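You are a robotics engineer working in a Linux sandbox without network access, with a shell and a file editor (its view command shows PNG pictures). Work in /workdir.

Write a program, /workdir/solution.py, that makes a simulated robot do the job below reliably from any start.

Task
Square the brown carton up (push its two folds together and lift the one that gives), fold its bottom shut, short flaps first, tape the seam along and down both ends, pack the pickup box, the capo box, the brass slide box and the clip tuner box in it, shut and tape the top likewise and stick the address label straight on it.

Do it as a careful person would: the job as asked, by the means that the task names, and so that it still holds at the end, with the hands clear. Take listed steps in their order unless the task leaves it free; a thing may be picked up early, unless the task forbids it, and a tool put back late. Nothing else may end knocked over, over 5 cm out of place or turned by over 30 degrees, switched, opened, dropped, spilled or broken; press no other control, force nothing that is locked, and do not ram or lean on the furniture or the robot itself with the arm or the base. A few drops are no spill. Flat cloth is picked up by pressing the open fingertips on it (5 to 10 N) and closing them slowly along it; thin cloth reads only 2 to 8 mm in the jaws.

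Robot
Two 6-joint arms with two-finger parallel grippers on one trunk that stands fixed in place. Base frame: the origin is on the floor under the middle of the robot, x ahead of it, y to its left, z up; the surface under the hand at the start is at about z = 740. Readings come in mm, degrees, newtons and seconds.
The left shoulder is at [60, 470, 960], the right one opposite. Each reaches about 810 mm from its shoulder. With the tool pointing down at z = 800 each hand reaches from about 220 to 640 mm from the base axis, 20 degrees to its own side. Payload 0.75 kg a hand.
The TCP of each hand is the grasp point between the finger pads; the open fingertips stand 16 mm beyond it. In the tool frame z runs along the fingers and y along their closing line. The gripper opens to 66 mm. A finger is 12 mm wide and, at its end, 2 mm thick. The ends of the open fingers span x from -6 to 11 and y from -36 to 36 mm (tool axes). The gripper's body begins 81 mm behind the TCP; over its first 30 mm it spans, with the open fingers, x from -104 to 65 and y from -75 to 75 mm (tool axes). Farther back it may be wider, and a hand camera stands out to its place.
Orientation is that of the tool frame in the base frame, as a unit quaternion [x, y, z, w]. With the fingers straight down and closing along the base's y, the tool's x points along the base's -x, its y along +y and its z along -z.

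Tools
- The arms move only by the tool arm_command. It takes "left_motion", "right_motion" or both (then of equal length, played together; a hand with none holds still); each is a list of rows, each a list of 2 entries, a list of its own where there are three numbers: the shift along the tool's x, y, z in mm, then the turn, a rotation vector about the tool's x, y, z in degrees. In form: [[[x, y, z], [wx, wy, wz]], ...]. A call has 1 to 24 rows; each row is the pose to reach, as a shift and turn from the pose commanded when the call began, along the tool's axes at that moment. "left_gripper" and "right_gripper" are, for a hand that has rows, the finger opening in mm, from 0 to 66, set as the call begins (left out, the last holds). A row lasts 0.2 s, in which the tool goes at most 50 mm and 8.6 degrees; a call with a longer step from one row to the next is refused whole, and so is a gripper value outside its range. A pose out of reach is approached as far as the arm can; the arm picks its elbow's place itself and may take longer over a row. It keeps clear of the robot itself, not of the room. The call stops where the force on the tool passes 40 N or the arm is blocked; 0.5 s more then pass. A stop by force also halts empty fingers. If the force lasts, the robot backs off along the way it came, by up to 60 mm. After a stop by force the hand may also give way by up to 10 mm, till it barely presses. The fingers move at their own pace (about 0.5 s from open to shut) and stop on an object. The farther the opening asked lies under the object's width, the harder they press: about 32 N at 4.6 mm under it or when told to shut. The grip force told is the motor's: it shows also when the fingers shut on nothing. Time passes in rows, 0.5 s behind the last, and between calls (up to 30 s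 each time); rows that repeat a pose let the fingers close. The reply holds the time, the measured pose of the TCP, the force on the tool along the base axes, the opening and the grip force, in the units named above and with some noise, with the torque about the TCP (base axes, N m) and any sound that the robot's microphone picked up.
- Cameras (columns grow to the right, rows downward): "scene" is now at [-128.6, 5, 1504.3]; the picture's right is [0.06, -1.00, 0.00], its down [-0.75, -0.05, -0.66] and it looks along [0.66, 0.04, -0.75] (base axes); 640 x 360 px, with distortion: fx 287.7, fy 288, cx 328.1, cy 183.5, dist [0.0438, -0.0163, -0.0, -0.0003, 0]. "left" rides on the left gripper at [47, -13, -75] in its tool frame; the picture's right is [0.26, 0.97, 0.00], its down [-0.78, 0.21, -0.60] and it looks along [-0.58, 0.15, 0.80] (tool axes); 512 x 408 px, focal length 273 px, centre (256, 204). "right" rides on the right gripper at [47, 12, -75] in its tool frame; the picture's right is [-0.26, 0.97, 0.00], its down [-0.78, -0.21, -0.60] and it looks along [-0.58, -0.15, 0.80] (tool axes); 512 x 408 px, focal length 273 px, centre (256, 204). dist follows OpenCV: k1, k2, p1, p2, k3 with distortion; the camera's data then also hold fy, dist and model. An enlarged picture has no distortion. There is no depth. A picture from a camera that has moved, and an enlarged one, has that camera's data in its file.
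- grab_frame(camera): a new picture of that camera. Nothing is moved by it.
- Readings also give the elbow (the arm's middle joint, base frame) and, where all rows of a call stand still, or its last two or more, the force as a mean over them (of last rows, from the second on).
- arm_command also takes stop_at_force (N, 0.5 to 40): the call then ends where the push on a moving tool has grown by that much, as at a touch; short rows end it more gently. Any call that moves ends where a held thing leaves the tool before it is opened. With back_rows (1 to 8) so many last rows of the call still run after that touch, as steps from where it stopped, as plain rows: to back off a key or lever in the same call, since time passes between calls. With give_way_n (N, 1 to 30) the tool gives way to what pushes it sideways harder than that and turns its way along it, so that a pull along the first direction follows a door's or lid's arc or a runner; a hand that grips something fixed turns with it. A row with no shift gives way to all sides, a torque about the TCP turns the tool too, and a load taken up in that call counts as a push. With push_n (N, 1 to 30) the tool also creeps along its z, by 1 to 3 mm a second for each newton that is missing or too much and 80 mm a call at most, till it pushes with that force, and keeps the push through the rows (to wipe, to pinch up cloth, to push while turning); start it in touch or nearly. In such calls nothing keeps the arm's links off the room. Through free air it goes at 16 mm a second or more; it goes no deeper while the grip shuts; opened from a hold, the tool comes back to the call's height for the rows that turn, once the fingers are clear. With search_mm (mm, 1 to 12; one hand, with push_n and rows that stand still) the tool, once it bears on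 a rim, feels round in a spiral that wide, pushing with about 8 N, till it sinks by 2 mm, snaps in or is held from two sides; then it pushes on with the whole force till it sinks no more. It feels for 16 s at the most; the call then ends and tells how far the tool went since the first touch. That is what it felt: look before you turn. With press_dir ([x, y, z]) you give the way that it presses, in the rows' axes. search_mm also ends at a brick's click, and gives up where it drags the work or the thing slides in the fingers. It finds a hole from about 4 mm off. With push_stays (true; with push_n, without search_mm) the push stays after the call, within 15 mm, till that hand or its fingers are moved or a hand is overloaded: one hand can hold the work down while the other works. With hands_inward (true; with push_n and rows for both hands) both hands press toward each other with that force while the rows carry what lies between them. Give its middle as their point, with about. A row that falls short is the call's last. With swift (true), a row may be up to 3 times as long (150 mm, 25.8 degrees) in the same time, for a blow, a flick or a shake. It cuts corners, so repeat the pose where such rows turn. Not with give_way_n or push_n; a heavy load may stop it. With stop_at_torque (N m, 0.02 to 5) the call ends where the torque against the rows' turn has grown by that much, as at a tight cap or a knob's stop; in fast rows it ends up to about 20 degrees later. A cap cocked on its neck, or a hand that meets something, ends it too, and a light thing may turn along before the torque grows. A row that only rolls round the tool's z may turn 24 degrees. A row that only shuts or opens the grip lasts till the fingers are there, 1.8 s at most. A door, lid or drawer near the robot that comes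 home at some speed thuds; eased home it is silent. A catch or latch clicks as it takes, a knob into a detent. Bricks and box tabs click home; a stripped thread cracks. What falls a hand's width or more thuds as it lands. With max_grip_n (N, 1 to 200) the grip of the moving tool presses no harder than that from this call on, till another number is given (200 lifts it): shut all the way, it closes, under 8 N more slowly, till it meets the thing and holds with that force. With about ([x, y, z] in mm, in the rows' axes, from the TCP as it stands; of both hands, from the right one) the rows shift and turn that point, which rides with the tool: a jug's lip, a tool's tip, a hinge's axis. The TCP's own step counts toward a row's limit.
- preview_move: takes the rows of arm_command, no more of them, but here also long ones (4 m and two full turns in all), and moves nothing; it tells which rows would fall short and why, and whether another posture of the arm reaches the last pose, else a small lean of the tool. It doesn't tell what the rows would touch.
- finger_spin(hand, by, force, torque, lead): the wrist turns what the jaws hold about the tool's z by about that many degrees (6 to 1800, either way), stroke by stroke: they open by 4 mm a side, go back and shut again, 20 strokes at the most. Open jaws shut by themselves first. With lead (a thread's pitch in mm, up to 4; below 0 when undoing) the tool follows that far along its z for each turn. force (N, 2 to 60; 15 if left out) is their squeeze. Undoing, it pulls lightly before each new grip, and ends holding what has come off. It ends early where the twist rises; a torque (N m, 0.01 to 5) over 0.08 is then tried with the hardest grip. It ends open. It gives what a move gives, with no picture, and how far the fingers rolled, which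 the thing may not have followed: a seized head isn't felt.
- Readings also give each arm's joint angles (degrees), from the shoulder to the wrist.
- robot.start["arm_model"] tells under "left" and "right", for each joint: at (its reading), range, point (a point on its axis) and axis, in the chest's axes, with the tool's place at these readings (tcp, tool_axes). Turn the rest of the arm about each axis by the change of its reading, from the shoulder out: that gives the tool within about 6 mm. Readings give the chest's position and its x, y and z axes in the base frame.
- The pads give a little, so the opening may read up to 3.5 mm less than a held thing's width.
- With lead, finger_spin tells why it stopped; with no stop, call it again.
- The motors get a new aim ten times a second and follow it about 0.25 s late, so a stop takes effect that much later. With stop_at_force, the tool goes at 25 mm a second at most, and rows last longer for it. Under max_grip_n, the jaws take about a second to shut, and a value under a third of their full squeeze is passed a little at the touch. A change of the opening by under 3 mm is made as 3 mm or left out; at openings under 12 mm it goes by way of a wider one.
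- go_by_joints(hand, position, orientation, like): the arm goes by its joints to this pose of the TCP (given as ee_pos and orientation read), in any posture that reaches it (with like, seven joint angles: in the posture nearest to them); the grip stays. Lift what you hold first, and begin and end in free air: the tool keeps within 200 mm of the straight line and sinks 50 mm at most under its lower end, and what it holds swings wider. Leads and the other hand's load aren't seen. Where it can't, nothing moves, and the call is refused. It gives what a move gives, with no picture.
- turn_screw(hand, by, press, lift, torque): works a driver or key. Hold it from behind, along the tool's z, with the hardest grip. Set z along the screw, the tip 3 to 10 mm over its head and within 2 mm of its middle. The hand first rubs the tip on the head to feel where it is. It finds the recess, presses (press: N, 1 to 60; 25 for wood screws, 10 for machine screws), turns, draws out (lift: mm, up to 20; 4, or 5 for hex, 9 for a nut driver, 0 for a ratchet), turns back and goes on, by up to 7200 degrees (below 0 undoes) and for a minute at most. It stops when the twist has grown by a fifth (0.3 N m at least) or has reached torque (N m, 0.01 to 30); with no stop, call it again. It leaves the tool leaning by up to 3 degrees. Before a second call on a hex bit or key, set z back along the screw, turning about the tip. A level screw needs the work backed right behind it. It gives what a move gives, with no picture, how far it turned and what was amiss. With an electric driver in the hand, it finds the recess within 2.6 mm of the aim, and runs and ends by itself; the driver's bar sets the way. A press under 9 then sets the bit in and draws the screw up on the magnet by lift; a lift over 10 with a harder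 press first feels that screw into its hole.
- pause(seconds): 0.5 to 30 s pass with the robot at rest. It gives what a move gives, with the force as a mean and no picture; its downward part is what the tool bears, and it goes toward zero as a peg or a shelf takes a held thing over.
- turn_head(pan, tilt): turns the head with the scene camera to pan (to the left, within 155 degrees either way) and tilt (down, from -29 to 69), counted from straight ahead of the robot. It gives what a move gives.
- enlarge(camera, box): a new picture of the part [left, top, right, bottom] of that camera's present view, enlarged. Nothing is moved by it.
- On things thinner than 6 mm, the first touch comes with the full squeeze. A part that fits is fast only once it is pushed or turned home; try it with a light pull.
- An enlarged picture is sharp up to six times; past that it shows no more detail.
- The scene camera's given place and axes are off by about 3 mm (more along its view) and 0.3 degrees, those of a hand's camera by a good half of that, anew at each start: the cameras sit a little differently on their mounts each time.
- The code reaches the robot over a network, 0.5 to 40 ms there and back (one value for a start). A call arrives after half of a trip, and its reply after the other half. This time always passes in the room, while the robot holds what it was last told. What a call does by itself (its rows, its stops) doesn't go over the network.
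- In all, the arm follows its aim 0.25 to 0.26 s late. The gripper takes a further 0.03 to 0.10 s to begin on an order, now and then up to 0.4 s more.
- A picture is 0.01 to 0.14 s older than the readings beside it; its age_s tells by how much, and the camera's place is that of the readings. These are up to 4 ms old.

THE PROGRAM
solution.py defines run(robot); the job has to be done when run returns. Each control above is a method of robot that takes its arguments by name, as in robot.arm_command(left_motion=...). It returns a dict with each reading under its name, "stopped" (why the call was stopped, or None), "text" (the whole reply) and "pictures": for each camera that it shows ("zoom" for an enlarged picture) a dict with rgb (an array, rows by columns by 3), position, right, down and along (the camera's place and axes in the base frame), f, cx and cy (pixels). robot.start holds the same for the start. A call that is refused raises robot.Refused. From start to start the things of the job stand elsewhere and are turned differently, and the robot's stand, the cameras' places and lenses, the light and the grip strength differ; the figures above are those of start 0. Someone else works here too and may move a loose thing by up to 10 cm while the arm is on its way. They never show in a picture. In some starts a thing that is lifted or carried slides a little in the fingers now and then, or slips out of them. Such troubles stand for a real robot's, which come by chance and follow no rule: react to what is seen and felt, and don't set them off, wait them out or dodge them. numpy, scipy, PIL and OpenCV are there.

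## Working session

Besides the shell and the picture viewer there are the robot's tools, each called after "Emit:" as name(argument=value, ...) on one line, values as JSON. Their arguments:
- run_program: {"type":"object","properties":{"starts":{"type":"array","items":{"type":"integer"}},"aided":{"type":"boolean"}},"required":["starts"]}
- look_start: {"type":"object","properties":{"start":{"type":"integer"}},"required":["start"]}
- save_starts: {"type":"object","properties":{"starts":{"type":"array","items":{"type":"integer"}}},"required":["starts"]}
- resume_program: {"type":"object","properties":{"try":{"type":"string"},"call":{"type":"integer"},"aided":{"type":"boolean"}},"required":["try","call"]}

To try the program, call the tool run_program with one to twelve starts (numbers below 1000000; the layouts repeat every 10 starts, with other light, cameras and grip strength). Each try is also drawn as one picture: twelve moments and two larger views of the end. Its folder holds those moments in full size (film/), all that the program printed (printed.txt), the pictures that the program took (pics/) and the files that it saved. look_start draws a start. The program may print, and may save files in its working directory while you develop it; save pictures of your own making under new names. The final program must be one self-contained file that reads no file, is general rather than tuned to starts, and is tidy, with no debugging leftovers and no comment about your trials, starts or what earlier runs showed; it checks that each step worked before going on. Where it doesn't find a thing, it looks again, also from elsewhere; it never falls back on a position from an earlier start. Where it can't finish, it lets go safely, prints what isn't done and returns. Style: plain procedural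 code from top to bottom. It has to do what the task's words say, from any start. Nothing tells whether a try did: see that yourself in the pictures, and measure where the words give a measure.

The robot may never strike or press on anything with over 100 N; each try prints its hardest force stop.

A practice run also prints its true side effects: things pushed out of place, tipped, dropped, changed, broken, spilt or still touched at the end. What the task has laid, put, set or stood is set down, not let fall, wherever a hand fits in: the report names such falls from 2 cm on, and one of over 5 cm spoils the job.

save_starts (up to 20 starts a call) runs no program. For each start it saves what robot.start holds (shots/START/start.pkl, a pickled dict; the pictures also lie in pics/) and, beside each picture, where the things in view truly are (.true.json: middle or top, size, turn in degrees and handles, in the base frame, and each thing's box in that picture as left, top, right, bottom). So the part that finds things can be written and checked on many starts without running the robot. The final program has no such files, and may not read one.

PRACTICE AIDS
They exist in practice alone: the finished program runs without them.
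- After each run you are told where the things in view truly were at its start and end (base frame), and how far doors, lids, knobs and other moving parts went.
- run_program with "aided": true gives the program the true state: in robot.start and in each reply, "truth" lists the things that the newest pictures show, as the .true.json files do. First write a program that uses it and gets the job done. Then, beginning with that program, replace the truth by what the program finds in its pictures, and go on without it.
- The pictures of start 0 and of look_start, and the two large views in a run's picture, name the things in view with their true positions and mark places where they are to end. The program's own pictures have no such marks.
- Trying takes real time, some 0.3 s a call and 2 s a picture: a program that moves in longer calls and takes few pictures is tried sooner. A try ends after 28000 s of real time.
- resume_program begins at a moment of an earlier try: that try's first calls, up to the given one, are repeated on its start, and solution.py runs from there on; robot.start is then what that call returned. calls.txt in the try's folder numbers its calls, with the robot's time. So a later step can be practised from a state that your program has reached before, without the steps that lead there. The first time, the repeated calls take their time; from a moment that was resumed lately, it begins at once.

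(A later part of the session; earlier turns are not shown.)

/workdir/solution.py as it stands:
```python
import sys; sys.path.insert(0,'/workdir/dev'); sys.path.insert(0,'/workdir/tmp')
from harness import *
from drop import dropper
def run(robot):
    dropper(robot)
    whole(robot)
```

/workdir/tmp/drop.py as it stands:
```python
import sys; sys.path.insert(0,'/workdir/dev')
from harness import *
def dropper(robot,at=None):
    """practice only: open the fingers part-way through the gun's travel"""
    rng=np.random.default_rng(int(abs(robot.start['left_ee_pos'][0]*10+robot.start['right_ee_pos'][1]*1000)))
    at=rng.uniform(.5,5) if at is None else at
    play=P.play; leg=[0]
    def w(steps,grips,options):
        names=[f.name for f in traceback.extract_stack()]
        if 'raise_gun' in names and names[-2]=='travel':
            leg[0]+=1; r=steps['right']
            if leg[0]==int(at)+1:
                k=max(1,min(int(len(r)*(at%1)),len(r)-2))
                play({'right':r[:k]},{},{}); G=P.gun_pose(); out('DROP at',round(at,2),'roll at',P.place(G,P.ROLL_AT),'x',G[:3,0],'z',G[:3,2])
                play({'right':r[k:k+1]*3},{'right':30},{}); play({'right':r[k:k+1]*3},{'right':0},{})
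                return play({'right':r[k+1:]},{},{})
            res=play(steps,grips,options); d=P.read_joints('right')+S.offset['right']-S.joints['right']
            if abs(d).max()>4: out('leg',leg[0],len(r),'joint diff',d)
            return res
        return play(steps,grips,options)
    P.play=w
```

```bash
cd /workdir; cat src/40_find.py; cat src/50_boxes.py
```

```text
# ---------------------------------------------------------------- the things on the table

BOXES = {"pickup": ("blue", vec(95, 54, 36)), "capo": ("red", vec(95, 50, 26)),
         "brass slide": ("yellow", vec(72, 34, 34)), "clip tuner": ("green", vec(68, 52, 30))}
LABEL, LABEL_HEIGHT = vec(114, 76, 0), 815.0
# The tape gun's frame has its origin in the roller, x from the handle to the roller, z along the axle.
ROLL_AT = vec(-106, 59, 0)
ROLL, HANDLE = drum(*ROLL_AT[:2], 54, -24, 24), cuboid(vec(126, 22, 32), -229, 33.6, -16)


def evidence(masks, *names):
    """Per pixel: 1 for these colours, 0 for print and for what may be the robot, -1 for other colours."""
    mine = np.any([masks[name] for name in names], axis=0)
    foreign = np.any([masks[name] for name in COLOURS if name not in names], axis=0)
    return mine.astype(np.float32) - foreign


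def fit_lying(view, parts, guesses):
    """The place on the table where parts, each a pair of faces and pixel weights, fit best, and how well."""
    def merit(values):
        return sum(covered(view, place(flat_pose(*values), faces), weights) for faces, weights in parts)

    values, score = climb(merit, max(guesses, key=merit), vec(5, 5, 5))
    frame = flat_pose(*values)
    seen = sum(covered(view, place(frame, faces), np.maximum(np.abs(weights), 0.2)) for faces, weights in parts)
    return frame, score / max(seen, 1)


def refit(view, frame, size, weights):
    """The shift and turn in its own frame with which a block fits best, and the mean weight that it then covers."""
    weights = weights.astype(np.float32)

    def faces(values):
        return place(frame @ flat_pose(*values, 0), cuboid(size))

    change, score = climb(lambda values: covered(view, faces(values), weights) - np.sum((values * (2, 1, 1)) ** 2),
                          np.zeros(3), vec(4, 4, 3))
    return change, score / max(outline(view, faces(change)).sum(), 1)


def on_table(points, margin=0):
    """Whether a patch lies on the part of the table that is in front of the leaflet or beside it."""
    middle = np.r_[points.mean(0), TABLE]
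    ahead, aside, _ = place(inverse(S.leaflet), middle)
    return 150 < middle[0] < 850 and abs(middle[1]) < 680 and (ahead < -margin or abs(aside) > 230 + ahead * 0.25)


def find_box(view, name, floor=TABLE):
    """The pose and size of a box as it lies, on whichever face, or None."""
    colour, size = BOXES[name]
    weights = evidence(colours(view), colour)
    if S.gun is not None:
        weights[outline(view, place(S.gun, np.vstack([ROLL, HANDLE * (1.02, 1, 1.3)]))) > 0] = 0
    found = []
    for points in [points for points in blobs(view, weights > 0, floor + 15, 700) if on_table(points)][:2]:
        hull = cv2.convexHull(points)[:, 0]
        weights[cv2.erode(outline(view, [np.c_[hull, np.full(len(hull), floor + 15)]]), np.ones((5, 5))) > 0] = 1
        guesses = [np.r_[points.mean(0) + (shift, 0), yaw] for yaw in range(0, 180, 15) for shift in (0, -15)]
        for bonus, lying in ((1.05, size), (1, size[[0, 2, 1]]), (1, size[[1, 2, 0]])):
            faces = cuboid(lying, low=floor - TABLE)
            frame, quality = fit_lying(view, [(faces, weights)], guesses)
            found.append((bonus * covered(view, place(frame, faces), weights), quality, frame, lying))
    _, quality, frame, lying = max(found, key=lambda entry: entry[0], default=(0, 0, None, None))
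    return block(shifted(frame, UP * (floor - TABLE)), lying) if quality > 0.6 else None


def find_gun(view):
    """The pose of the tape gun lying on its side, or None."""
    masks = colours(view)
    for points in blobs(view, masks["orange"], TABLE + 30, 4000)[:3]:
        level = pose(UP * 29 - ROLL_AT)
        parts = [(place(level, ROLL), evidence(masks, "orange", "red")), (place(level, HANDLE), evidence(masks, "red"))]
        frame, quality = fit_lying(view, parts, [np.r_[points.mean(0), yaw] for yaw in range(0, 360, 5)])
        if quality > 0.6:
            return frame @ level
    return None


def find_label(view):
    """The middle of the label on its feeder, with x from the free end into the feeder, or None."""
    masks = colours(view)
    patches = cv2.morphologyEx(masks["white"].astype(np.uint8), cv2.MORPH_CLOSE, np.ones((5, 5)))
    for points in blobs(view, cv2.morphologyEx(patches, cv2.MORPH_OPEN, np.ones((11, 11))), LABEL_HEIGHT, 6000):
        middle, length, width, yaw = rectangle(points)
        if abs(length - LABEL[0]) < 15 and -15 < width - LABEL[1] < 30 and on_table(points, 40):
            weights = np.where(masks["white"], 1, -1).astype(np.float32)
            weights[outline(view, place(flat_pose(*middle, yaw, LABEL_HEIGHT), cuboid(LABEL * 0.88))) > 0] = 1
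            frame = fit_lying(view, [(cuboid(LABEL, low=LABEL_HEIGHT - TABLE), weights)], [np.r_[middle, yaw]])[0]
            feeder = cuboid(vec(120, 118, 75), 26)
            body = (~(masks["table"] | masks["white"])).astype(np.float32) - masks["table"]
            ends = frame, frame @ flat_pose(0, 0, 180, 0)
            frame = max(ends, key=lambda end: covered(view, place(end, feeder), body))
            return shifted(frame, UP * (LABEL_HEIGHT - TABLE))
    return None


def seek(finder, near=None, height=520):
    """What the finder sees: near a point first, then anywhere on the table, at last from the hands."""
    for point in [near] * (near is not None) + [vec(440, y, TABLE) for y in (0, -360, 360)]:
        found = finder(look(point, height if point is near else 520))
        if found is not None:
            return found
    for hand in [hand for hand in HANDS if hand not in S.busy]:
        for y in (380, 150):
            travel(hand, pose((330, y * SIDE[hand], 1050), pointing(-SIDE[hand] * 30, 10)), gap=66)
            found = finder(hand_look(hand))
            park(hand)
            if found is not None:
                return found
    return None


def gun_pose():
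    """Where the tape gun is, on the table or in the right hand."""
    return actual("right") @ inverse(S.gun_grip) if S.gun is None else S.gun


def note_gun(frame):
    S.gun = frame
    S.blocks["roll"] = block(frame @ pose(ROLL_AT - UP * 29), (104, 104, 54))
    S.blocks["handle"] = block(frame @ pose((-231, 33.6, -29)), (130, 22, 46))
    S.blocks["roller"] = block(frame @ pose((-25, 15, -29)), (80, 60, 56))


def survey():
    """Find the tape gun, the label and the boxes that are not packed yet."""
    park(*HANDS)
    views = [look(vec(440, y, TABLE), 520) for y in (-360, 360)]

    def locate(name, finder, views):
        found = next((found for found in map(finder, views) if found is not None), None)
        found = seek(finder) if found is None else found
        need(found is not None, f"the {name} was not found")
        return found

    note_gun(locate("tape gun", find_gun, views))
    S.label = locate("label", find_label, views[::-1])
    S.blocks["feeder"] = block(S.label @ pose((24, 0, TABLE - LABEL_HEIGHT)), (124, 118, 75))
    S.blocks["label"] = block(S.label @ pose((-42, 0, TABLE - LABEL_HEIGHT)), (34, 80, 78))
    for name in S.unpacked:
        S.blocks[name] = locate(name + " box", lambda view: find_box(view, name), views)


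# ---------------------------------------------------------------- moving the boxes

def corners_of(item):
    frame, size = item
    return place(frame, cuboid(size)[-2:].reshape(-1, 3))


def rim_of(item):
    """Points along a block's upper and lower edges."""
    corners = corners_of(item).reshape(2, 4, 3)
    return np.linspace(corners, np.roll(corners, 1, axis=1), 4, endpoint=False).reshape(-1, 3)


def box_grips(size):
    """Tool poses, in a box's frame, that grip it across its width; the plainest come first."""
    return [flat_pose(0, 0, end, 0) @ tip_at(vec(share * size[0], 0, max(size[2] - depth, 6)), pointing(0, pitch))
            for depth, pitch in [*product([23], range(0, 49, 12)), (10, 0), (10, 24)]
            for share in (0, 0.14, -0.14, 0.28, -0.28) for end in (0, 180)]


def room_to_lower(hand, tool, height, gap, blocks):
    """The clearance of the hand, that far open, as it comes straight down to the pose; 0 if the arm cannot."""
    if path_joints(hand, [shifted(tool, UP * height), tool])[1] < 3:
        return 0
    points = [place(shifted(tool, UP * z), hand_points(gap)) for z in range(0, height + 1, 20)]
    return clearance(np.vstack(points), blocks)


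def was_blocked(frame):
    return any(apart(frame, blocked) < 8 and turned(frame, blocked) < 8 for blocked in S.blocked)


def plan_carry(name, goals, walls=None, frame=None):
    """A hand, its grip on the box, and the first of the goals (pose, height to come from) that it can take it to."""
    frame, size = S.blocks[name][0] if frame is None else frame, S.blocks[name][1]
    others = [item for key, item in S.blocks.items() if key != name]
    picks = [(room_to_lower(hand, frame @ held, 60, min(size[1] + 12, 66), others), hand, held)
             for held in box_grips(size) for hand in HANDS if not was_blocked(frame @ held)]
    picks = sorted((pick for pick in picks if pick[0] > 2), key=lambda pick: -min(pick[0], 5.5))
    for goal, height in goals:
        for (_, hand, held), either in product(picks, (goal, goal @ flat_pose(0, 0, 180, 0))):
            if not was_blocked(goal) and room_to_lower(hand, either @ held, height, size[1] + 8, walls or others) > 2:
                return hand, held, either, height
    return None


def box_again(view, name, frame, size):
    """The pose of a box in a new picture, or None if it does not show where it was thought to be.

    Glare can take the colour from its top, so its white print counts as well.
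    """
    masks = colours(view)
    coloured = np.any([masks[colour] for colour in COLOURS], axis=0)
    weights = np.select([masks[BOXES[name][0]] | masks["white"], coloured, masks["dark"]], [1, -1, -0.6], 0.2)
    change, share = refit(view, frame, size, weights)
    return frame @ flat_pose(*change, 0) if np.abs(change).max() < 10 and share > -0.3 else None


def holds(hand, size):
    return abs(gap_of(hand) - size[1] + 1) < 5


def pick_box(name, hand, held):
    """Look at the box from above, grip it and lift it. False if it is no longer there or was missed."""
    frame, size = S.blocks[name]
    travel(hand, shifted(frame @ held, UP * 60), gap=66)
    for height in (60, 33):
        move(**{hand: shifted(frame @ held, UP * height)}, step=15)
        seen = box_again(hand_look(hand), name, frame, size)
        frame = box_again(look(frame[:3, 3], 260), name, frame, size) if seen is None else seen
        if frame is None:
            return False
    for height in (16, 0):
        if move(**{hand: shifted(frame @ held, UP * height)}, step=8, hold=1, grips={hand: min(size[1] + 12, 66)}) \
                or np.linalg.norm(lag(hand)) > 6:
            break
    else:
        grip(hand, 0)
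    if S.gap[hand] > 0 or not holds(hand, size):
        S.blocked.append(S.blocks[name][0] @ held)
        grip(hand, 66)
        nudge(hand, UP * 60, step=15)
        return False
    S.held[hand], S.load[hand] = place(inverse(held), rim_of(block(np.eye(4), size))), (1.0, TIP)
    del S.blocks[name]
    if nudge(hand, UP * 50, step=12) and not holds(hand, size):
        empty_hand(hand)
        return False
    return True


def empty_hand(hand):
    S.held[hand], S.load[hand], S.contact[hand] = np.zeros((0, 3)), (0.0, TIP), TIP


def lower_box(hand, tool, height):
    """Lower the hand till the box in it stands. Returns how high over the pose that was."""
    for z in [*range(height - 40, 15, -40), 10, 4, -1, -5]:
        if move(**{hand: shifted(tool, UP * z)}, step=12) or lag(hand)[2] > 4:
            break
    return actual(hand)[2, 3] - tool[2, 3]


def carry_box(name, hand, held, goal, height):
    """Take a box to the goal and set it down there, or back where it was if something is in the way."""
    home, size = S.blocks[name]
    if not pick_box(name, hand, held):
        return
    for frame, above in ((goal, height), (home, 60)):
        travel(hand, shifted(frame @ held, UP * above), pace=0.7)
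        if not holds(hand, size):
            break
        if lower_box(hand, frame @ held, above) < 18 or frame is home:
            grip(hand, min(size[1] + 10, 66))
            S.blocks[name] = block(frame, size)
            empty_hand(hand)
        move(**{hand: shifted(frame @ held, UP * above)}, step=15)
        if name in S.blocks:
            break
        S.blocked += [goal, goal @ flat_pose(0, 0, 180, 0)]
    empty_hand(hand)


def free_spots(name, zone, handy=False):
    """Places on the bare table, away from the zone's points, where a box could wait; the nearest come first."""
    frame, size = S.blocks[name]
    view = look(vec(440, np.sign(frame[1, 3]) * 360, TABLE), 620)
    masks = colours(view)
    bare = cv2.dilate(masks["table"].astype(np.uint8), np.ones((3, 3))) | outline(view, place(frame, cuboid(size + 8)))
    others = [item for key, item in S.blocks.items() if key not in (name, "table")]
    wish = vec(400, 280 * np.sign(frame[1, 3]), TABLE) if handy else frame[:3, 3]
    spots = [vec(x, y * np.sign(frame[1, 3]), TABLE) for x in range(260, 660, 20) for y in range(120, 620, 20)]
    for spot in sorted(spots, key=lambda spot: np.linalg.norm(spot - wish)):
        for yaw in (0, 90, 45, 135):
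            goal = flat_pose(*spot[:2], yaw)
            points = rim_of(block(goal, size + (10, 30, 0)))
            pixels = project(view, points[points[:, 2] < TABLE + 1]).astype(int)
            if ((pixels >= 0) & (pixels < bare.shape[::-1])).all() and bare[pixels[:, 1], pixels[:, 0]].all() \
                    and clearance(points, others) > 8 and clearance(zone, [block(goal, size)]) > 16:
                yield goal, 60


def clear_zone(zone):
    """Set aside the boxes that lie at these points."""
    for _ in range(12):
        in_the_way = [name for name in S.unpacked if clearance(zone, [S.blocks[name]]) < 7]
        if not in_the_way:
            return
        for name in in_the_way:
            plan = plan_carry(name, free_spots(name, zone))
            if plan:
                carry_box(name, *plan)
                break
        else:
            break
        survey()
    raise Failed("no room could be made for the carton")
```

```bash
cd /workdir; cat src/*.py > solution.py; awk 'length>120' solution.py | head; python -c "import ast;ast.parse(open('solution.py').read())"; cp solution.py tmp/solution_v2.py; wc -l solution.py
```

```text
2060 solution.py
```

Emit:
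run_program(starts=[300,301,302,303,304,305,306,307,308,309])

```text
start 300: the program ran to its end; ended at 1265 s after 570 calls; force stops 0; side effects: none; picture: runs/118_start300/film.png
truly, at the start (base frame, mm): brown carton middle [452.0, 88.0, 742.0], turned -81.0 degrees; pickup box middle [623.0, 274.0, 758.0], turned -42.0 degrees; brown carton inside top [408.0, 81.0, 828.0], turned -81.0 degrees; capo box middle [549.0, -303.0, 753.0], turned 35.0 degrees; brass slide box middle [366.0, 305.0, 757.0], turned -17.0 degrees; clip tuner box middle [388.0, -270.0, 755.0], turned 7.0 degrees; address label middle [460.0, 448.0, 815.0], turned -105.0 degrees; brown carton back bottom flap middle [385.0, -94.0, 752.0], turned to 0.0 degrees (shut 90.0, open 0.0); label feeder middle [485.0, 441.0, 777.0], turned -105.0 degrees; brown carton back wall middle [477.0, -80.0, 752.0], turned to 178.0 degrees (shut 90.0, open 0.0); brown carton left wall middle [447.0, 122.0, 749.0], turned to 2.0 degrees (shut 90.0, open 0.0); brown carton front bottom flap middle [359.0, 74.0, 742.0], turned to 0.0 degrees (shut 90.0, open 0.0); brown carton left top flap middle [536.0, 136.0, 749.0], turned to 0.0 degrees (shut 90.0, open 0.0); brown carton left bottom flap middle [358.0, 109.0, 749.0], turned to 0.0 degrees (shut 90.0, open 0.0); brown carton front top flap middle [545.0, 102.0, 742.0], turned to 0.0 degrees (shut 90.0, open 0.0); brown carton back top flap middle [570.0, -66.0, 752.0], turned to 0.0 degrees (shut 90.0, open 0.0)
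truly, at the end (base frame, mm): brown carton middle [446.0, 9.0, 792.0], turned -38.0 degrees; brass slide box middle [431.0, -92.0, 790.0], turned 142.0 degrees; address label middle [420.0, -30.0, 845.0], turned -129.0 degrees; label feeder middle [485.0, 441.0, 777.0], turned -105.0 degrees; red tape gun middle [519.0, -444.0, 769.0], turned 8.0 degrees
truly, parts that move: brown carton back bottom flap turns from 90 (shut) to 0 (open) degrees: 0 at the start, -1.5 to 90.3 on the way, 90 at the end; brown carton back wall turns from 90 (shut) to 0 (open) degrees: 178 at the start, 45 to 178 on the way, 90.5 at the end; brown carton left wall turns from 90 (shut) to 0 (open) degrees: 2 at the start, 2 to 135 on the way, 89.5 at the end; brown carton front bottom flap turns from 90 (shut) to 0 (open) degrees: 0 at the start, 0 to 90.3 on the way, 90 at the end; brown carton left top flap turns from 90 (shut) to 0 (open) degrees: 0 at the start, 0 to 106.6 on the way, 90 at the end; brown carton left bottom flap turns from 90 (shut) to 0 (open) degrees: 0 at the start, 0 to 120.8 on the way, 89.7 at the end; brown carton front top flap turns from 90 (shut) to 0 (open) degrees: 0 at the start, -1.9 to 90.3 on the way, 90.3 at the end; brown carton back top flap turns from 90 (shut) to 0 (open) degrees: 0 at the start, -1.9 to 90.3 on the way, 89.9 at the end
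Done: the carton is packed, taped and labelled.

start 301: the program ran to its end; ended at 1360 s after 627 calls; force stops 0; side effects: none; picture: runs/118_start301/film.png
truly, at the start (base frame, mm): brown carton middle [394.0, 128.0, 742.0], turned -119.0 degrees; pickup box middle [364.0, 333.0, 758.0], turned -177.0 degrees; brown carton inside top [355.0, 149.0, 828.0], turned -119.0 degrees; capo box middle [449.0, -220.0, 753.0], turned 6.0 degrees; brass slide box middle [233.0, 295.0, 757.0], turned -11.0 degrees; clip tuner box middle [233.0, -230.0, 755.0], turned -13.0 degrees; address label middle [399.0, 472.0, 815.0], turned -66.0 degrees; brown carton back wall middle [313.0, -21.0, 752.0], turned to 178.0 degrees (shut 90.0, open 0.0); brown carton back bottom flap middle [231.0, 23.0, 752.0], turned to 0.0 degrees (shut 90.0, open 0.0); brown carton back top flap middle [395.0, -66.0, 752.0], turned to 0.0 degrees (shut 90.0, open 0.0); brown carton front bottom flap middle [312.0, 173.0, 742.0], turned to 0.0 degrees (shut 90.0, open 0.0); brown carton left wall middle [411.0, 159.0, 749.0], turned to 2.0 degrees (shut 90.0, open 0.0); brown carton left bottom flap middle [332.0, 202.0, 749.0], turned to 0.0 degrees (shut 90.0, open 0.0); label feeder middle [423.0, 483.0, 777.0], turned -66.0 degrees; brown carton front top flap middle [477.0, 83.0, 742.0], turned to 0.0 degrees (shut 90.0, open 0.0); brown carton left top flap middle [490.0, 116.0, 749.0], turned to 0.0 degrees (shut 90.0, open 0.0)
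truly, at the end (base frame, mm): brown carton middle [445.0, 10.0, 792.0], turned -37.0 degrees; brass slide box middle [430.0, -94.0, 790.0], turned 144.0 degrees; address label middle [419.0, -34.0, 845.0], turned -128.0 degrees; label feeder middle [423.0, 483.0, 777.0], turned -66.0 degrees; red tape gun middle [413.0, -405.0, 769.0], turned -9.0 degrees
truly, parts that move: brown carton back wall turns from 90 (shut) to 0 (open) degrees: 178 at the start, 45 to 178 on the way, 90.5 at the end; brown carton back bottom flap turns from 90 (shut) to 0 (open) degrees: 0 at the start, -1.5 to 90.3 on the way, 90 at the end; brown carton back top flap turns from 90 (shut) to 0 (open) degrees: 0 at the start, -1.3 to 90.3 on the way, 90.1 at the end; brown carton front bottom flap turns from 90 (shut) to 0 (open) degrees: 0 at the start, 0 to 90.3 on the way, 90 at the end; brown carton left wall turns from 90 (shut) to 0 (open) degrees: 2 at the start, 2 to 135 on the way, 89.5 at the end; brown carton left bottom flap turns from 90 (shut) to 0 (open) degrees: 0 at the start, 0 to 120.4 on the way, 89.7 at the end; brown carton front top flap turns from 90 (shut) to 0 (open) degrees: 0 at the start, -2.2 to 90.3 on the way, 90.2 at the end; brown carton left top flap turns from 90 (shut) to 0 (open) degrees: 0 at the start, 0 to 106.6 on the way, 89.9 at the end
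Done: the carton is packed, taped and labelled.

start 302: the program ran to its end; ended at 1301 s after 602 calls; force stops 0; side effects: none; picture: runs/118_start302/film.png
truly, at the start (base frame, mm): brown carton middle [420.0, 71.0, 742.0], turned -101.0 degrees; pickup box middle [352.0, 341.0, 758.0], turned -58.0 degrees; brown carton inside top [377.0, 80.0, 828.0], turned -101.0 degrees; capo box middle [453.0, -356.0, 753.0], turned -169.0 degrees; brass slide box middle [680.0, 151.0, 757.0], turned -177.0 degrees; clip tuner box middle [350.0, -270.0, 755.0], turned -77.0 degrees; address label middle [565.0, 333.0, 815.0], turned -66.0 degrees; brown carton left bottom flap middle [339.0, 122.0, 749.0], turned to 0.0 degrees (shut 90.0, open 0.0); brown carton back wall middle [389.0, -96.0, 752.0], turned to 178.0 degrees (shut 90.0, open 0.0); brown carton back bottom flap middle [297.0, -78.0, 752.0], turned to 0.0 degrees (shut 90.0, open 0.0); brown carton left wall middle [427.0, 106.0, 749.0], turned to 2.0 degrees (shut 90.0, open 0.0); brown carton front bottom flap middle [328.0, 89.0, 742.0], turned to 0.0 degrees (shut 90.0, open 0.0); brown carton back top flap middle [481.0, -113.0, 752.0], turned to 0.0 degrees (shut 90.0, open 0.0); brown carton left top flap middle [515.0, 89.0, 749.0], turned to 0.0 degrees (shut 90.0, open 0.0); label feeder middle [589.0, 344.0, 777.0], turned -66.0 degrees; carton leaflet middle [734.0, -151.0, 873.0], turned -107.0 degrees
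truly, at the end (base frame, mm): brown carton middle [454.0, 12.0, 792.0], turned -37.0 degrees; brass slide box middle [438.0, -87.0, 790.0], turned 142.0 degrees; address label middle [425.0, -24.0, 845.0], turned -126.0 degrees; red tape gun middle [546.0, -489.0, 769.0], turned -1.0 degrees
truly, parts that move: brown carton left bottom flap turns from 90 (shut) to 0 (open) degrees: 0 at the start, 0 to 119.2 on the way, 89.7 at the end; brown carton back wall turns from 90 (shut) to 0 (open) degrees: 178 at the start, 45 to 178 on the way, 90.4 at the end; brown carton back bottom flap turns from 90 (shut) to 0 (open) degrees: 0 at the start, -1.5 to 90.3 on the way, 90 at the end; brown carton left wall turns from 90 (shut) to 0 (open) degrees: 2 at the start, 2 to 135 on the way, 89.6 at the end; brown carton front bottom flap turns from 90 (shut) to 0 (open) degrees: 0 at the start, 0 to 90.3 on the way, 90 at the end; brown carton back top flap turns from 90 (shut) to 0 (open) degrees: 0 at the start, -1.8 to 90.3 on the way, 89.9 at the end; brown carton left top flap turns from 90 (shut) to 0 (open) degrees: 0 at the start, 0 to 106.6 on the way, 90 at the end; brown carton front top flap turns from 90 (shut) to 0 (open) degrees: 0 at the start, -2.1 to 90.3 on the way, 90.3 at the end
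Done: the carton is packed, taped and labelled.

start 303: the program ran to its end; ended at 1408 s after 702 calls; force stops 0; side effects: none; picture: runs/118_start303/film.png
truly, at the start (base frame, mm): brown carton middle [440.0, 135.0, 742.0], turned -90.0 degrees; pickup box middle [465.0, 320.0, 758.0], turned -2.0 degrees; brown carton inside top [395.0, 135.0, 828.0], turned -90.0 degrees; capo box middle [465.0, -218.0, 753.0], turned 2.0 degrees; brass slide box middle [353.0, 358.0, 757.0], turned -42.0 degrees; clip tuner box middle [340.0, -225.0, 755.0], turned 4.0 degrees; address label middle [475.0, 440.0, 815.0], turned -90.0 degrees; brown carton back bottom flap middle [346.0, -35.0, 752.0], turned to 0.0 degrees (shut 90.0, open 0.0); brown carton back wall middle [440.0, -35.0, 752.0], turned to 178.0 degrees (shut 90.0, open 0.0); brown carton front bottom flap middle [346.0, 135.0, 742.0], turned to 0.0 degrees (shut 90.0, open 0.0); brown carton left bottom flap middle [350.0, 170.0, 749.0], turned to 0.0 degrees (shut 90.0, open 0.0); brown carton back top flap middle [534.0, -35.0, 752.0], turned to 0.0 degrees (shut 90.0, open 0.0); brown carton left wall middle [440.0, 170.0, 749.0], turned to 2.0 degrees (shut 90.0, open 0.0); label feeder middle [501.0, 440.0, 777.0], turned -90.0 degrees; brown carton front top flap middle [534.0, 135.0, 742.0], turned to 0.0 degrees (shut 90.0, open 0.0); brown carton left top flap middle [530.0, 170.0, 749.0], turned to 0.0 degrees (shut 90.0, open 0.0)
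truly, at the end (base frame, mm): brown carton middle [451.0, 17.0, 792.0], turned -37.0 degrees; brass slide box middle [442.0, -84.0, 790.0], turned -38.0 degrees; address label middle [430.0, -21.0, 846.0], turned -127.0 degrees; label feeder middle [501.0, 440.0, 777.0], turned -90.0 degrees; red tape gun middle [476.0, -350.0, 769.0], turned 10.0 degrees
truly, parts that move: brown carton back bottom flap turns from 90 (shut) to 0 (open) degrees: 0 at the start, -1.8 to 90.3 on the way, 90 at the end; brown carton back wall turns from 90 (shut) to 0 (open) degrees: 178 at the start, 45 to 178 on the way, 90.5 at the end; brown carton front bottom flap turns from 90 (shut) to 0 (open) degrees: 0 at the start, 0 to 90.3 on the way, 90 at the end; brown carton left bottom flap turns from 90 (shut) to 0 (open) degrees: 0 at the start, 0 to 118 on the way, 89.7 at the end; brown carton back top flap turns from 90 (shut) to 0 (open) degrees: 0 at the start, -2.1 to 90.3 on the way, 89.9 at the end; brown carton left wall turns from 90 (shut) to 0 (open) degrees: 2 at the start, 2 to 135 on the way, 89.5 at the end; brown carton front top flap turns from 90 (shut) to 0 (open) degrees: 0 at the start, -1.1 to 90.3 on the way, 90.2 at the end; brown carton left top flap turns from 90 (shut) to 0 (open) degrees: 0 at the start, 0 to 104.1 on the way, 89.9 at the end
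Done: the carton is packed, taped and labelled.

start 304: the program ran to its end; ended at 1335 s after 614 calls; force stops 0; side effects: none; picture: runs/118_start304/film.png
truly, at the start (base frame, mm): pickup box middle [402.0, 328.0, 758.0], turned -13.0 degrees; brown carton inside top [326.0, 102.0, 828.0], turned -91.0 degrees; capo box middle [461.0, -228.0, 753.0], turned 4.0 degrees; brass slide box middle [346.0, 428.0, 757.0], turned 152.0 degrees; clip tuner box middle [343.0, -226.0, 755.0], turned 158.0 degrees; address label middle [558.0, 421.0, 815.0], turned -121.0 degrees; label feeder middle [581.0, 408.0, 777.0], turned -121.0 degrees; brown carton back bottom flap middle [274.0, -67.0, 752.0], turned to 0.0 degrees (shut 90.0, open 0.0); brown carton back wall middle [368.0, -68.0, 752.0], turned to 178.0 degrees (shut 90.0, open 0.0); brown carton front bottom flap middle [277.0, 103.0, 742.0], turned to 0.0 degrees (shut 90.0, open 0.0); brown carton left bottom flap middle [281.0, 138.0, 749.0], turned to 0.0 degrees (shut 90.0, open 0.0); brown carton left wall middle [371.0, 137.0, 749.0], turned to 2.0 degrees (shut 90.0, open 0.0); brown carton left top flap middle [461.0, 135.0, 749.0], turned to 0.0 degrees (shut 90.0, open 0.0); brown carton back top flap middle [461.0, -70.0, 752.0], turned to 0.0 degrees (shut 90.0, open 0.0); brown carton front top flap middle [465.0, 100.0, 742.0], turned to 0.0 degrees (shut 90.0, open 0.0)
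truly, at the end (base frame, mm): brown carton middle [448.0, 10.0, 792.0], turned -36.0 degrees; brass slide box middle [435.0, -93.0, 790.0], turned -36.0 degrees; address label middle [422.0, -27.0, 846.0], turned -126.0 degrees; red tape gun middle [503.0, -391.0, 769.0], turned 22.0 degrees
truly, parts that move: brown carton back bottom flap turns from 90 (shut) to 0 (open) degrees: 0 at the start, -1.5 to 90.3 on the way, 90 at the end; brown carton back wall turns from 90 (shut) to 0 (open) degrees: 178 at the start, 45 to 178 on the way, 90.4 at the end; brown carton front bottom flap turns from 90 (shut) to 0 (open) degrees: 0 at the start, 0 to 90.3 on the way, 90 at the end; brown carton left bottom flap turns from 90 (shut) to 0 (open) degrees: 0 at the start, 0 to 120.3 on the way, 89.7 at the end; brown carton left wall turns from 90 (shut) to 0 (open) degrees: 2 at the start, 2 to 135 on the way, 89.6 at the end; brown carton left top flap turns from 90 (shut) to 0 (open) degrees: 0 at the start, 0 to 104.8 on the way, 90 at the end; brown carton back top flap turns from 90 (shut) to 0 (open) degrees: 0 at the start, -2.8 to 90.3 on the way, 89.9 at the end; brown carton front top flap turns from 90 (shut) to 0 (open) degrees: 0 at the start, -1.6 to 90.3 on the way, 90.2 at the end
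Done: the carton is packed, taped and labelled.

start 305: the program ran to its end; ended at 1409 s after 685 calls; force stops 0; side effects: none; picture: runs/118_start305/film.png
truly, at the start (base frame, mm): brown carton middle [490.0, 135.0, 742.0], turned -90.0 degrees; pickup box middle [515.0, 320.0, 758.0], turned -2.0 degrees; brown carton inside top [445.0, 135.0, 828.0], turned -90.0 degrees; capo box middle [515.0, -218.0, 753.0], turned 2.0 degrees; brass slide box middle [379.0, 356.0, 757.0], turned -10.0 degrees; clip tuner box middle [390.0, -225.0, 755.0], turned 4.0 degrees; address label middle [525.0, 440.0, 815.0], turned -90.0 degrees; brown carton left bottom flap middle [400.0, 170.0, 749.0], turned to 0.0 degrees (shut 90.0, open 0.0); brown carton front bottom flap middle [396.0, 135.0, 742.0], turned to 0.0 degrees (shut 90.0, open 0.0); brown carton left wall middle [490.0, 170.0, 749.0], turned to 2.0 degrees (shut 90.0, open 0.0); brown carton back bottom flap middle [396.0, -35.0, 752.0], turned to 0.0 degrees (shut 90.0, open 0.0); label feeder middle [551.0, 440.0, 777.0], turned -90.0 degrees; brown carton left top flap middle [580.0, 170.0, 749.0], turned to 0.0 degrees (shut 90.0, open 0.0); brown carton back wall middle [490.0, -35.0, 752.0], turned to 178.0 degrees (shut 90.0, open 0.0); brown carton front top flap middle [584.0, 135.0, 742.0], turned to 0.0 degrees (shut 90.0, open 0.0); brown carton back top flap middle [584.0, -35.0, 752.0], turned to 0.0 degrees (shut 90.0, open 0.0)
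truly, at the end (base frame, mm): brown carton middle [447.0, 10.0, 792.0], turned -37.0 degrees; brass slide box middle [430.0, -91.0, 790.0], turned 142.0 degrees; address label middle [525.0, 440.0, 815.0], turned -90.0 degrees; label feeder middle [551.0, 440.0, 777.0], turned -90.0 degrees
truly, parts that move: brown carton left bottom flap turns from 90 (shut) to 0 (open) degrees: 0 at the start, -0.3 to 119.7 on the way, 89.7 at the end; brown carton front bottom flap turns from 90 (shut) to 0 (open) degrees: 0 at the start, 0 to 90.3 on the way, 90 at the end; brown carton left wall turns from 90 (shut) to 0 (open) degrees: 2 at the start, 2 to 135 on the way, 89.5 at the end; brown carton back bottom flap turns from 90 (shut) to 0 (open) degrees: 0 at the start, -1.5 to 90.3 on the way, 90 at the end; brown carton left top flap turns from 90 (shut) to 0 (open) degrees: 0 at the start, 0 to 106.6 on the way, 90 at the end; brown carton back wall turns from 90 (shut) to 0 (open) degrees: 178 at the start, 45 to 178 on the way, 90.5 at the end; brown carton front top flap turns from 90 (shut) to 0 (open) degrees: 0 at the start, -2.8 to 90.3 on the way, 90.3 at the end; brown carton back top flap turns from 90 (shut) to 0 (open) degrees: 0 at the start, -2.1 to 90.3 on the way, 90.2 at the end
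Trouble in the step 'shut and tape its bottom': the roller could not be brought onto the seam.
Trouble in the step 'lay the label on it': the left hand cannot take the pose that it needs.
Trouble in the step 'lay the label on it': the left hand cannot take the pose that it needs.
Trouble in the step 'lay the label on it': the left hand cannot take the pose that it needs.
Trouble in the step 'lay the label on it': the left hand cannot take the pose that it needs.
Not done: lay the label on it; press the label down.

start 306: the program ran to its end; ended at 1331 s after 633 calls; force stops 0; side effects: none; picture: runs/118_start306/film.png
truly, at the start (base frame, mm): pickup box middle [508.0, 316.0, 758.0], turned 30.0 degrees; brown carton inside top [432.0, 107.0, 828.0], turned -96.0 degrees; capo box middle [403.0, -223.0, 753.0], turned -11.0 degrees; brass slide box middle [394.0, 286.0, 757.0], turned -25.0 degrees; clip tuner box middle [306.0, -239.0, 755.0], turned -98.0 degrees; address label middle [440.0, 471.0, 815.0], turned -74.0 degrees; brown carton left bottom flap middle [390.0, 147.0, 749.0], turned to 0.0 degrees (shut 90.0, open 0.0); brown carton front bottom flap middle [383.0, 112.0, 742.0], turned to 0.0 degrees (shut 90.0, open 0.0); brown carton back bottom flap middle [366.0, -57.0, 752.0], turned to 0.0 degrees (shut 90.0, open 0.0); brown carton left wall middle [480.0, 137.0, 749.0], turned to 2.0 degrees (shut 90.0, open 0.0); brown carton back wall middle [459.0, -67.0, 752.0], turned to 178.0 degrees (shut 90.0, open 0.0); label feeder middle [465.0, 478.0, 777.0], turned -74.0 degrees; brown carton left top flap middle [569.0, 128.0, 749.0], turned to 0.0 degrees (shut 90.0, open 0.0); brown carton front top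 flap middle [570.0, 93.0, 742.0], turned to 0.0 degrees (shut 90.0, open 0.0); brown carton back top flap middle [552.0, -76.0, 752.0], turned to 0.0 degrees (shut 90.0, open 0.0)
truly, at the end (base frame, mm): brown carton middle [447.0, 12.0, 792.0], turned -37.0 degrees; brass slide box middle [433.0, -90.0, 764.0], turned -37.0 degrees; clip tuner box middle [431.0, -85.0, 796.0], turned -36.0 degrees; address label middle [421.0, -27.0, 845.0], turned -127.0 degrees; label feeder middle [465.0, 478.0, 777.0], turned -74.0 degrees
truly, parts that move: brown carton left bottom flap turns from 90 (shut) to 0 (open) degrees: 0 at the start, 0 to 118.6 on the way, 89.7 at the end; brown carton front bottom flap turns from 90 (shut) to 0 (open) degrees: 0 at the start, 0 to 90.3 on the way, 90 at the end; brown carton back bottom flap turns from 90 (shut) to 0 (open) degrees: 0 at the start, -1.5 to 90.3 on the way, 90 at the end; brown carton left wall turns from 90 (shut) to 0 (open) degrees: 2 at the start, 2 to 135 on the way, 89.6 at the end; brown carton back wall turns from 90 (shut) to 0 (open) degrees: 178 at the start, 45 to 178 on the way, 90.4 at the end; brown carton left top flap turns from 90 (shut) to 0 (open) degrees: 0 at the start, 0 to 106.1 on the way, 90 at the end; brown carton front top flap turns from 90 (shut) to 0 (open) degrees: 0 at the start, -1.4 to 90.3 on the way, 90.2 at the end; brown carton back top flap turns from 90 (shut) to 0 (open) degrees: 0 at the start, -2.1 to 90.3 on the way, 89.9 at the end
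Done: the carton is packed, taped and labelled.

start 307: the program ran to its end; ended at 1458 s after 704 calls; force stops 0; side effects: none; picture: runs/118_start307/film.png
truly, at the start (base frame, mm): brown carton middle [390.0, 135.0, 742.0], turned -90.0 degrees; pickup box middle [314.0, 406.0, 758.0], turned -5.0 degrees; brown carton inside top [345.0, 135.0, 828.0], turned -90.0 degrees; capo box middle [415.0, -218.0, 753.0], turned 2.0 degrees; brass slide box middle [384.0, 296.0, 757.0], turned 150.0 degrees; clip tuner box middle [290.0, -225.0, 755.0], turned 4.0 degrees; address label middle [425.0, 440.0, 815.0], turned -90.0 degrees; label feeder middle [451.0, 440.0, 777.0], turned -90.0 degrees; brown carton left wall middle [390.0, 170.0, 749.0], turned to 2.0 degrees (shut 90.0, open 0.0); brown carton left bottom flap middle [300.0, 170.0, 749.0], turned to 0.0 degrees (shut 90.0, open 0.0); brown carton back bottom flap middle [296.0, -35.0, 752.0], turned to 0.0 degrees (shut 90.0, open 0.0); brown carton left top flap middle [480.0, 170.0, 749.0], turned to 0.0 degrees (shut 90.0, open 0.0); brown carton front bottom flap middle [296.0, 135.0, 742.0], turned to 0.0 degrees (shut 90.0, open 0.0); brown carton back wall middle [390.0, -35.0, 752.0], turned to 178.0 degrees (shut 90.0, open 0.0); brown carton front top flap middle [484.0, 135.0, 742.0], turned to 0.0 degrees (shut 90.0, open 0.0); brown carton back top flap middle [484.0, -35.0, 752.0], turned to 0.0 degrees (shut 90.0, open 0.0)
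truly, at the end (base frame, mm): brown carton middle [445.0, 15.0, 792.0], turned -37.0 degrees; brass slide box middle [437.0, -92.0, 790.0], turned -37.0 degrees; address label middle [423.0, -24.0, 845.0], turned -127.0 degrees; label feeder middle [451.0, 440.0, 777.0], turned -90.0 degrees; red tape gun middle [426.0, -353.0, 769.0], turned 9.0 degrees
truly, parts that move: brown carton left wall turns from 90 (shut) to 0 (open) degrees: 2 at the start, 2 to 135 on the way, 89.5 at the end; brown carton left bottom flap turns from 90 (shut) to 0 (open) degrees: 0 at the start, 0 to 119.2 on the way, 89.7 at the end; brown carton back bottom flap turns from 90 (shut) to 0 (open) degrees: 0 at the start, -2.1 to 90.3 on the way, 90 at the end; brown carton left top flap turns from 90 (shut) to 0 (open) degrees: 0 at the start, 0 to 104.8 on the way, 90 at the end; brown carton front bottom flap turns from 90 (shut) to 0 (open) degrees: 0 at the start, 0 to 90.3 on the way, 90 at the end; brown carton back wall turns from 90 (shut) to 0 (open) degrees: 178 at the start, 45 to 178 on the way, 90.5 at the end; brown carton front top flap turns from 90 (shut) to 0 (open) degrees: 0 at the start, -1.6 to 90.3 on the way, 90.2 at the end; brown carton back top flap turns from 90 (shut) to 0 (open) degrees: 0 at the start, -4.4 to 90.3 on the way, 89.9 at the end
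Done: the carton is packed, taped and labelled.

start 308: the program ran to its end; ended at 1456 s after 682 calls; force stops 0; side effects: none; picture: runs/118_start308/film.png
truly, at the start (base frame, mm): brown carton middle [340.0, 135.0, 742.0], turned -90.0 degrees; pickup box middle [365.0, 320.0, 758.0], turned -2.0 degrees; brown carton inside top [295.0, 135.0, 828.0], turned -90.0 degrees; capo box middle [365.0, -218.0, 753.0], turned 2.0 degrees; brass slide box middle [241.0, 356.0, 757.0], turned -155.0 degrees; clip tuner box middle [240.0, -225.0, 755.0], turned 4.0 degrees; address label middle [375.0, 440.0, 815.0], turned -90.0 degrees; brown carton back bottom flap middle [246.0, -35.0, 752.0], turned to 0.0 degrees (shut 90.0, open 0.0); brown carton back wall middle [340.0, -35.0, 752.0], turned to 178.0 degrees (shut 90.0, open 0.0); brown carton front bottom flap middle [246.0, 135.0, 742.0], turned to 0.0 degrees (shut 90.0, open 0.0); brown carton back top flap middle [434.0, -35.0, 752.0], turned to 0.0 degrees (shut 90.0, open 0.0); brown carton left bottom flap middle [250.0, 170.0, 749.0], turned to 0.0 degrees (shut 90.0, open 0.0); brown carton left wall middle [340.0, 170.0, 749.0], turned to 2.0 degrees (shut 90.0, open 0.0); label feeder middle [401.0, 440.0, 777.0], turned -90.0 degrees; brown carton front top flap middle [434.0, 135.0, 742.0], turned to 0.0 degrees (shut 90.0, open 0.0); brown carton left top flap middle [430.0, 170.0, 749.0], turned to 0.0 degrees (shut 90.0, open 0.0)
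truly, at the end (base frame, mm): brown carton middle [447.0, 9.0, 792.0], turned -36.0 degrees; brass slide box middle [436.0, -94.0, 790.0], turned 143.0 degrees; address label middle [427.0, -36.0, 845.0], turned -128.0 degrees; label feeder middle [401.0, 440.0, 777.0], turned -90.0 degrees; red tape gun middle [359.0, -351.0, 769.0], turned 8.0 degrees
truly, parts that move: brown carton back bottom flap turns from 90 (shut) to 0 (open) degrees: 0 at the start, -2 to 90.3 on the way, 90 at the end; brown carton back wall turns from 90 (shut) to 0 (open) degrees: 178 at the start, 45 to 178 on the way, 90.5 at the end; brown carton front bottom flap turns from 90 (shut) to 0 (open) degrees: 0 at the start, 0 to 90.3 on the way, 90 at the end; brown carton back top flap turns from 90 (shut) to 0 (open) degrees: 0 at the start, -1.6 to 90.3 on the way, 90 at the end; brown carton left bottom flap turns from 90 (shut) to 0 (open) degrees: 0 at the start, 0 to 120.1 on the way, 89.7 at the end; brown carton left wall turns from 90 (shut) to 0 (open) degrees: 2 at the start, 2 to 135 on the way, 89.5 at the end; brown carton front top flap turns from 90 (shut) to 0 (open) degrees: 0 at the start, -1.6 to 90.3 on the way, 90.2 at the end; brown carton left top flap turns from 90 (shut) to 0 (open) degrees: 0 at the start, 0 to 106.7 on the way, 89.9 at the end
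Done: the carton is packed, taped and labelled.

start 309: the program ran to its end; ended at 1330 s after 630 calls; force stops 0; side effects: none; picture: runs/118_start309/film.png
truly, at the start (base frame, mm): brown carton middle [427.0, 97.0, 742.0], turned -91.0 degrees; pickup box middle [424.0, 334.0, 758.0], turned 10.0 degrees; brown carton inside top [382.0, 97.0, 828.0], turned -91.0 degrees; capo box middle [505.0, -228.0, 753.0], turned 5.0 degrees; brass slide box middle [318.0, 352.0, 757.0], turned 159.0 degrees; clip tuner box middle [310.0, -243.0, 755.0], turned -8.0 degrees; address label middle [582.0, 398.0, 815.0], turned -91.0 degrees; brown carton back bottom flap middle [331.0, -72.0, 752.0], turned to 0.0 degrees (shut 90.0, open 0.0); brown carton left bottom flap middle [337.0, 133.0, 749.0], turned to 0.0 degrees (shut 90.0, open 0.0); brown carton left wall middle [427.0, 132.0, 749.0], turned to 2.0 degrees (shut 90.0, open 0.0); brown carton back wall middle [425.0, -73.0, 752.0], turned to 178.0 degrees (shut 90.0, open 0.0); brown carton front bottom flap middle [333.0, 98.0, 742.0], turned to 0.0 degrees (shut 90.0, open 0.0); brown carton left top flap middle [517.0, 131.0, 749.0], turned to 0.0 degrees (shut 90.0, open 0.0); label feeder middle [608.0, 397.0, 777.0], turned -91.0 degrees; brown carton front top flap middle [520.0, 96.0, 742.0], turned to 0.0 degrees (shut 90.0, open 0.0); brown carton back top flap middle [519.0, -74.0, 752.0], turned to 0.0 degrees (shut 90.0, open 0.0)
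truly, at the end (base frame, mm): brown carton middle [457.0, 14.0, 792.0], turned -37.0 degrees; brass slide box middle [439.0, -82.0, 790.0], turned -36.0 degrees; address label middle [431.0, -22.0, 845.0], turned -127.0 degrees
truly, parts that move: brown carton back bottom flap turns from 90 (shut) to 0 (open) degrees: 0 at the start, -1.9 to 90.3 on the way, 90 at the end; brown carton left bottom flap turns from 90 (shut) to 0 (open) degrees: 0 at the start, 0 to 118.6 on the way, 89.7 at the end; brown carton left wall turns from 90 (shut) to 0 (open) degrees: 2 at the start, 2 to 135 on the way, 89.6 at the end; brown carton back wall turns from 90 (shut) to 0 (open) degrees: 178 at the start, 45 to 178 on the way, 90.4 at the end; brown carton front bottom flap turns from 90 (shut) to 0 (open) degrees: 0 at the start, 0 to 90.3 on the way, 90 at the end; brown carton left top flap turns from 90 (shut) to 0 (open) degrees: 0 at the start, 0 to 103.5 on the way, 89.9 at the end; brown carton front top flap turns from 90 (shut) to 0 (open) degrees: 0 at the start, -1.3 to 90.3 on the way, 90.2 at the end; brown carton back top flap turns from 90 (shut) to 0 (open) degrees: 0 at the start, -1.7 to 90.3 on the way, 89.9 at the end
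Done: the carton is packed, taped and labelled.
```

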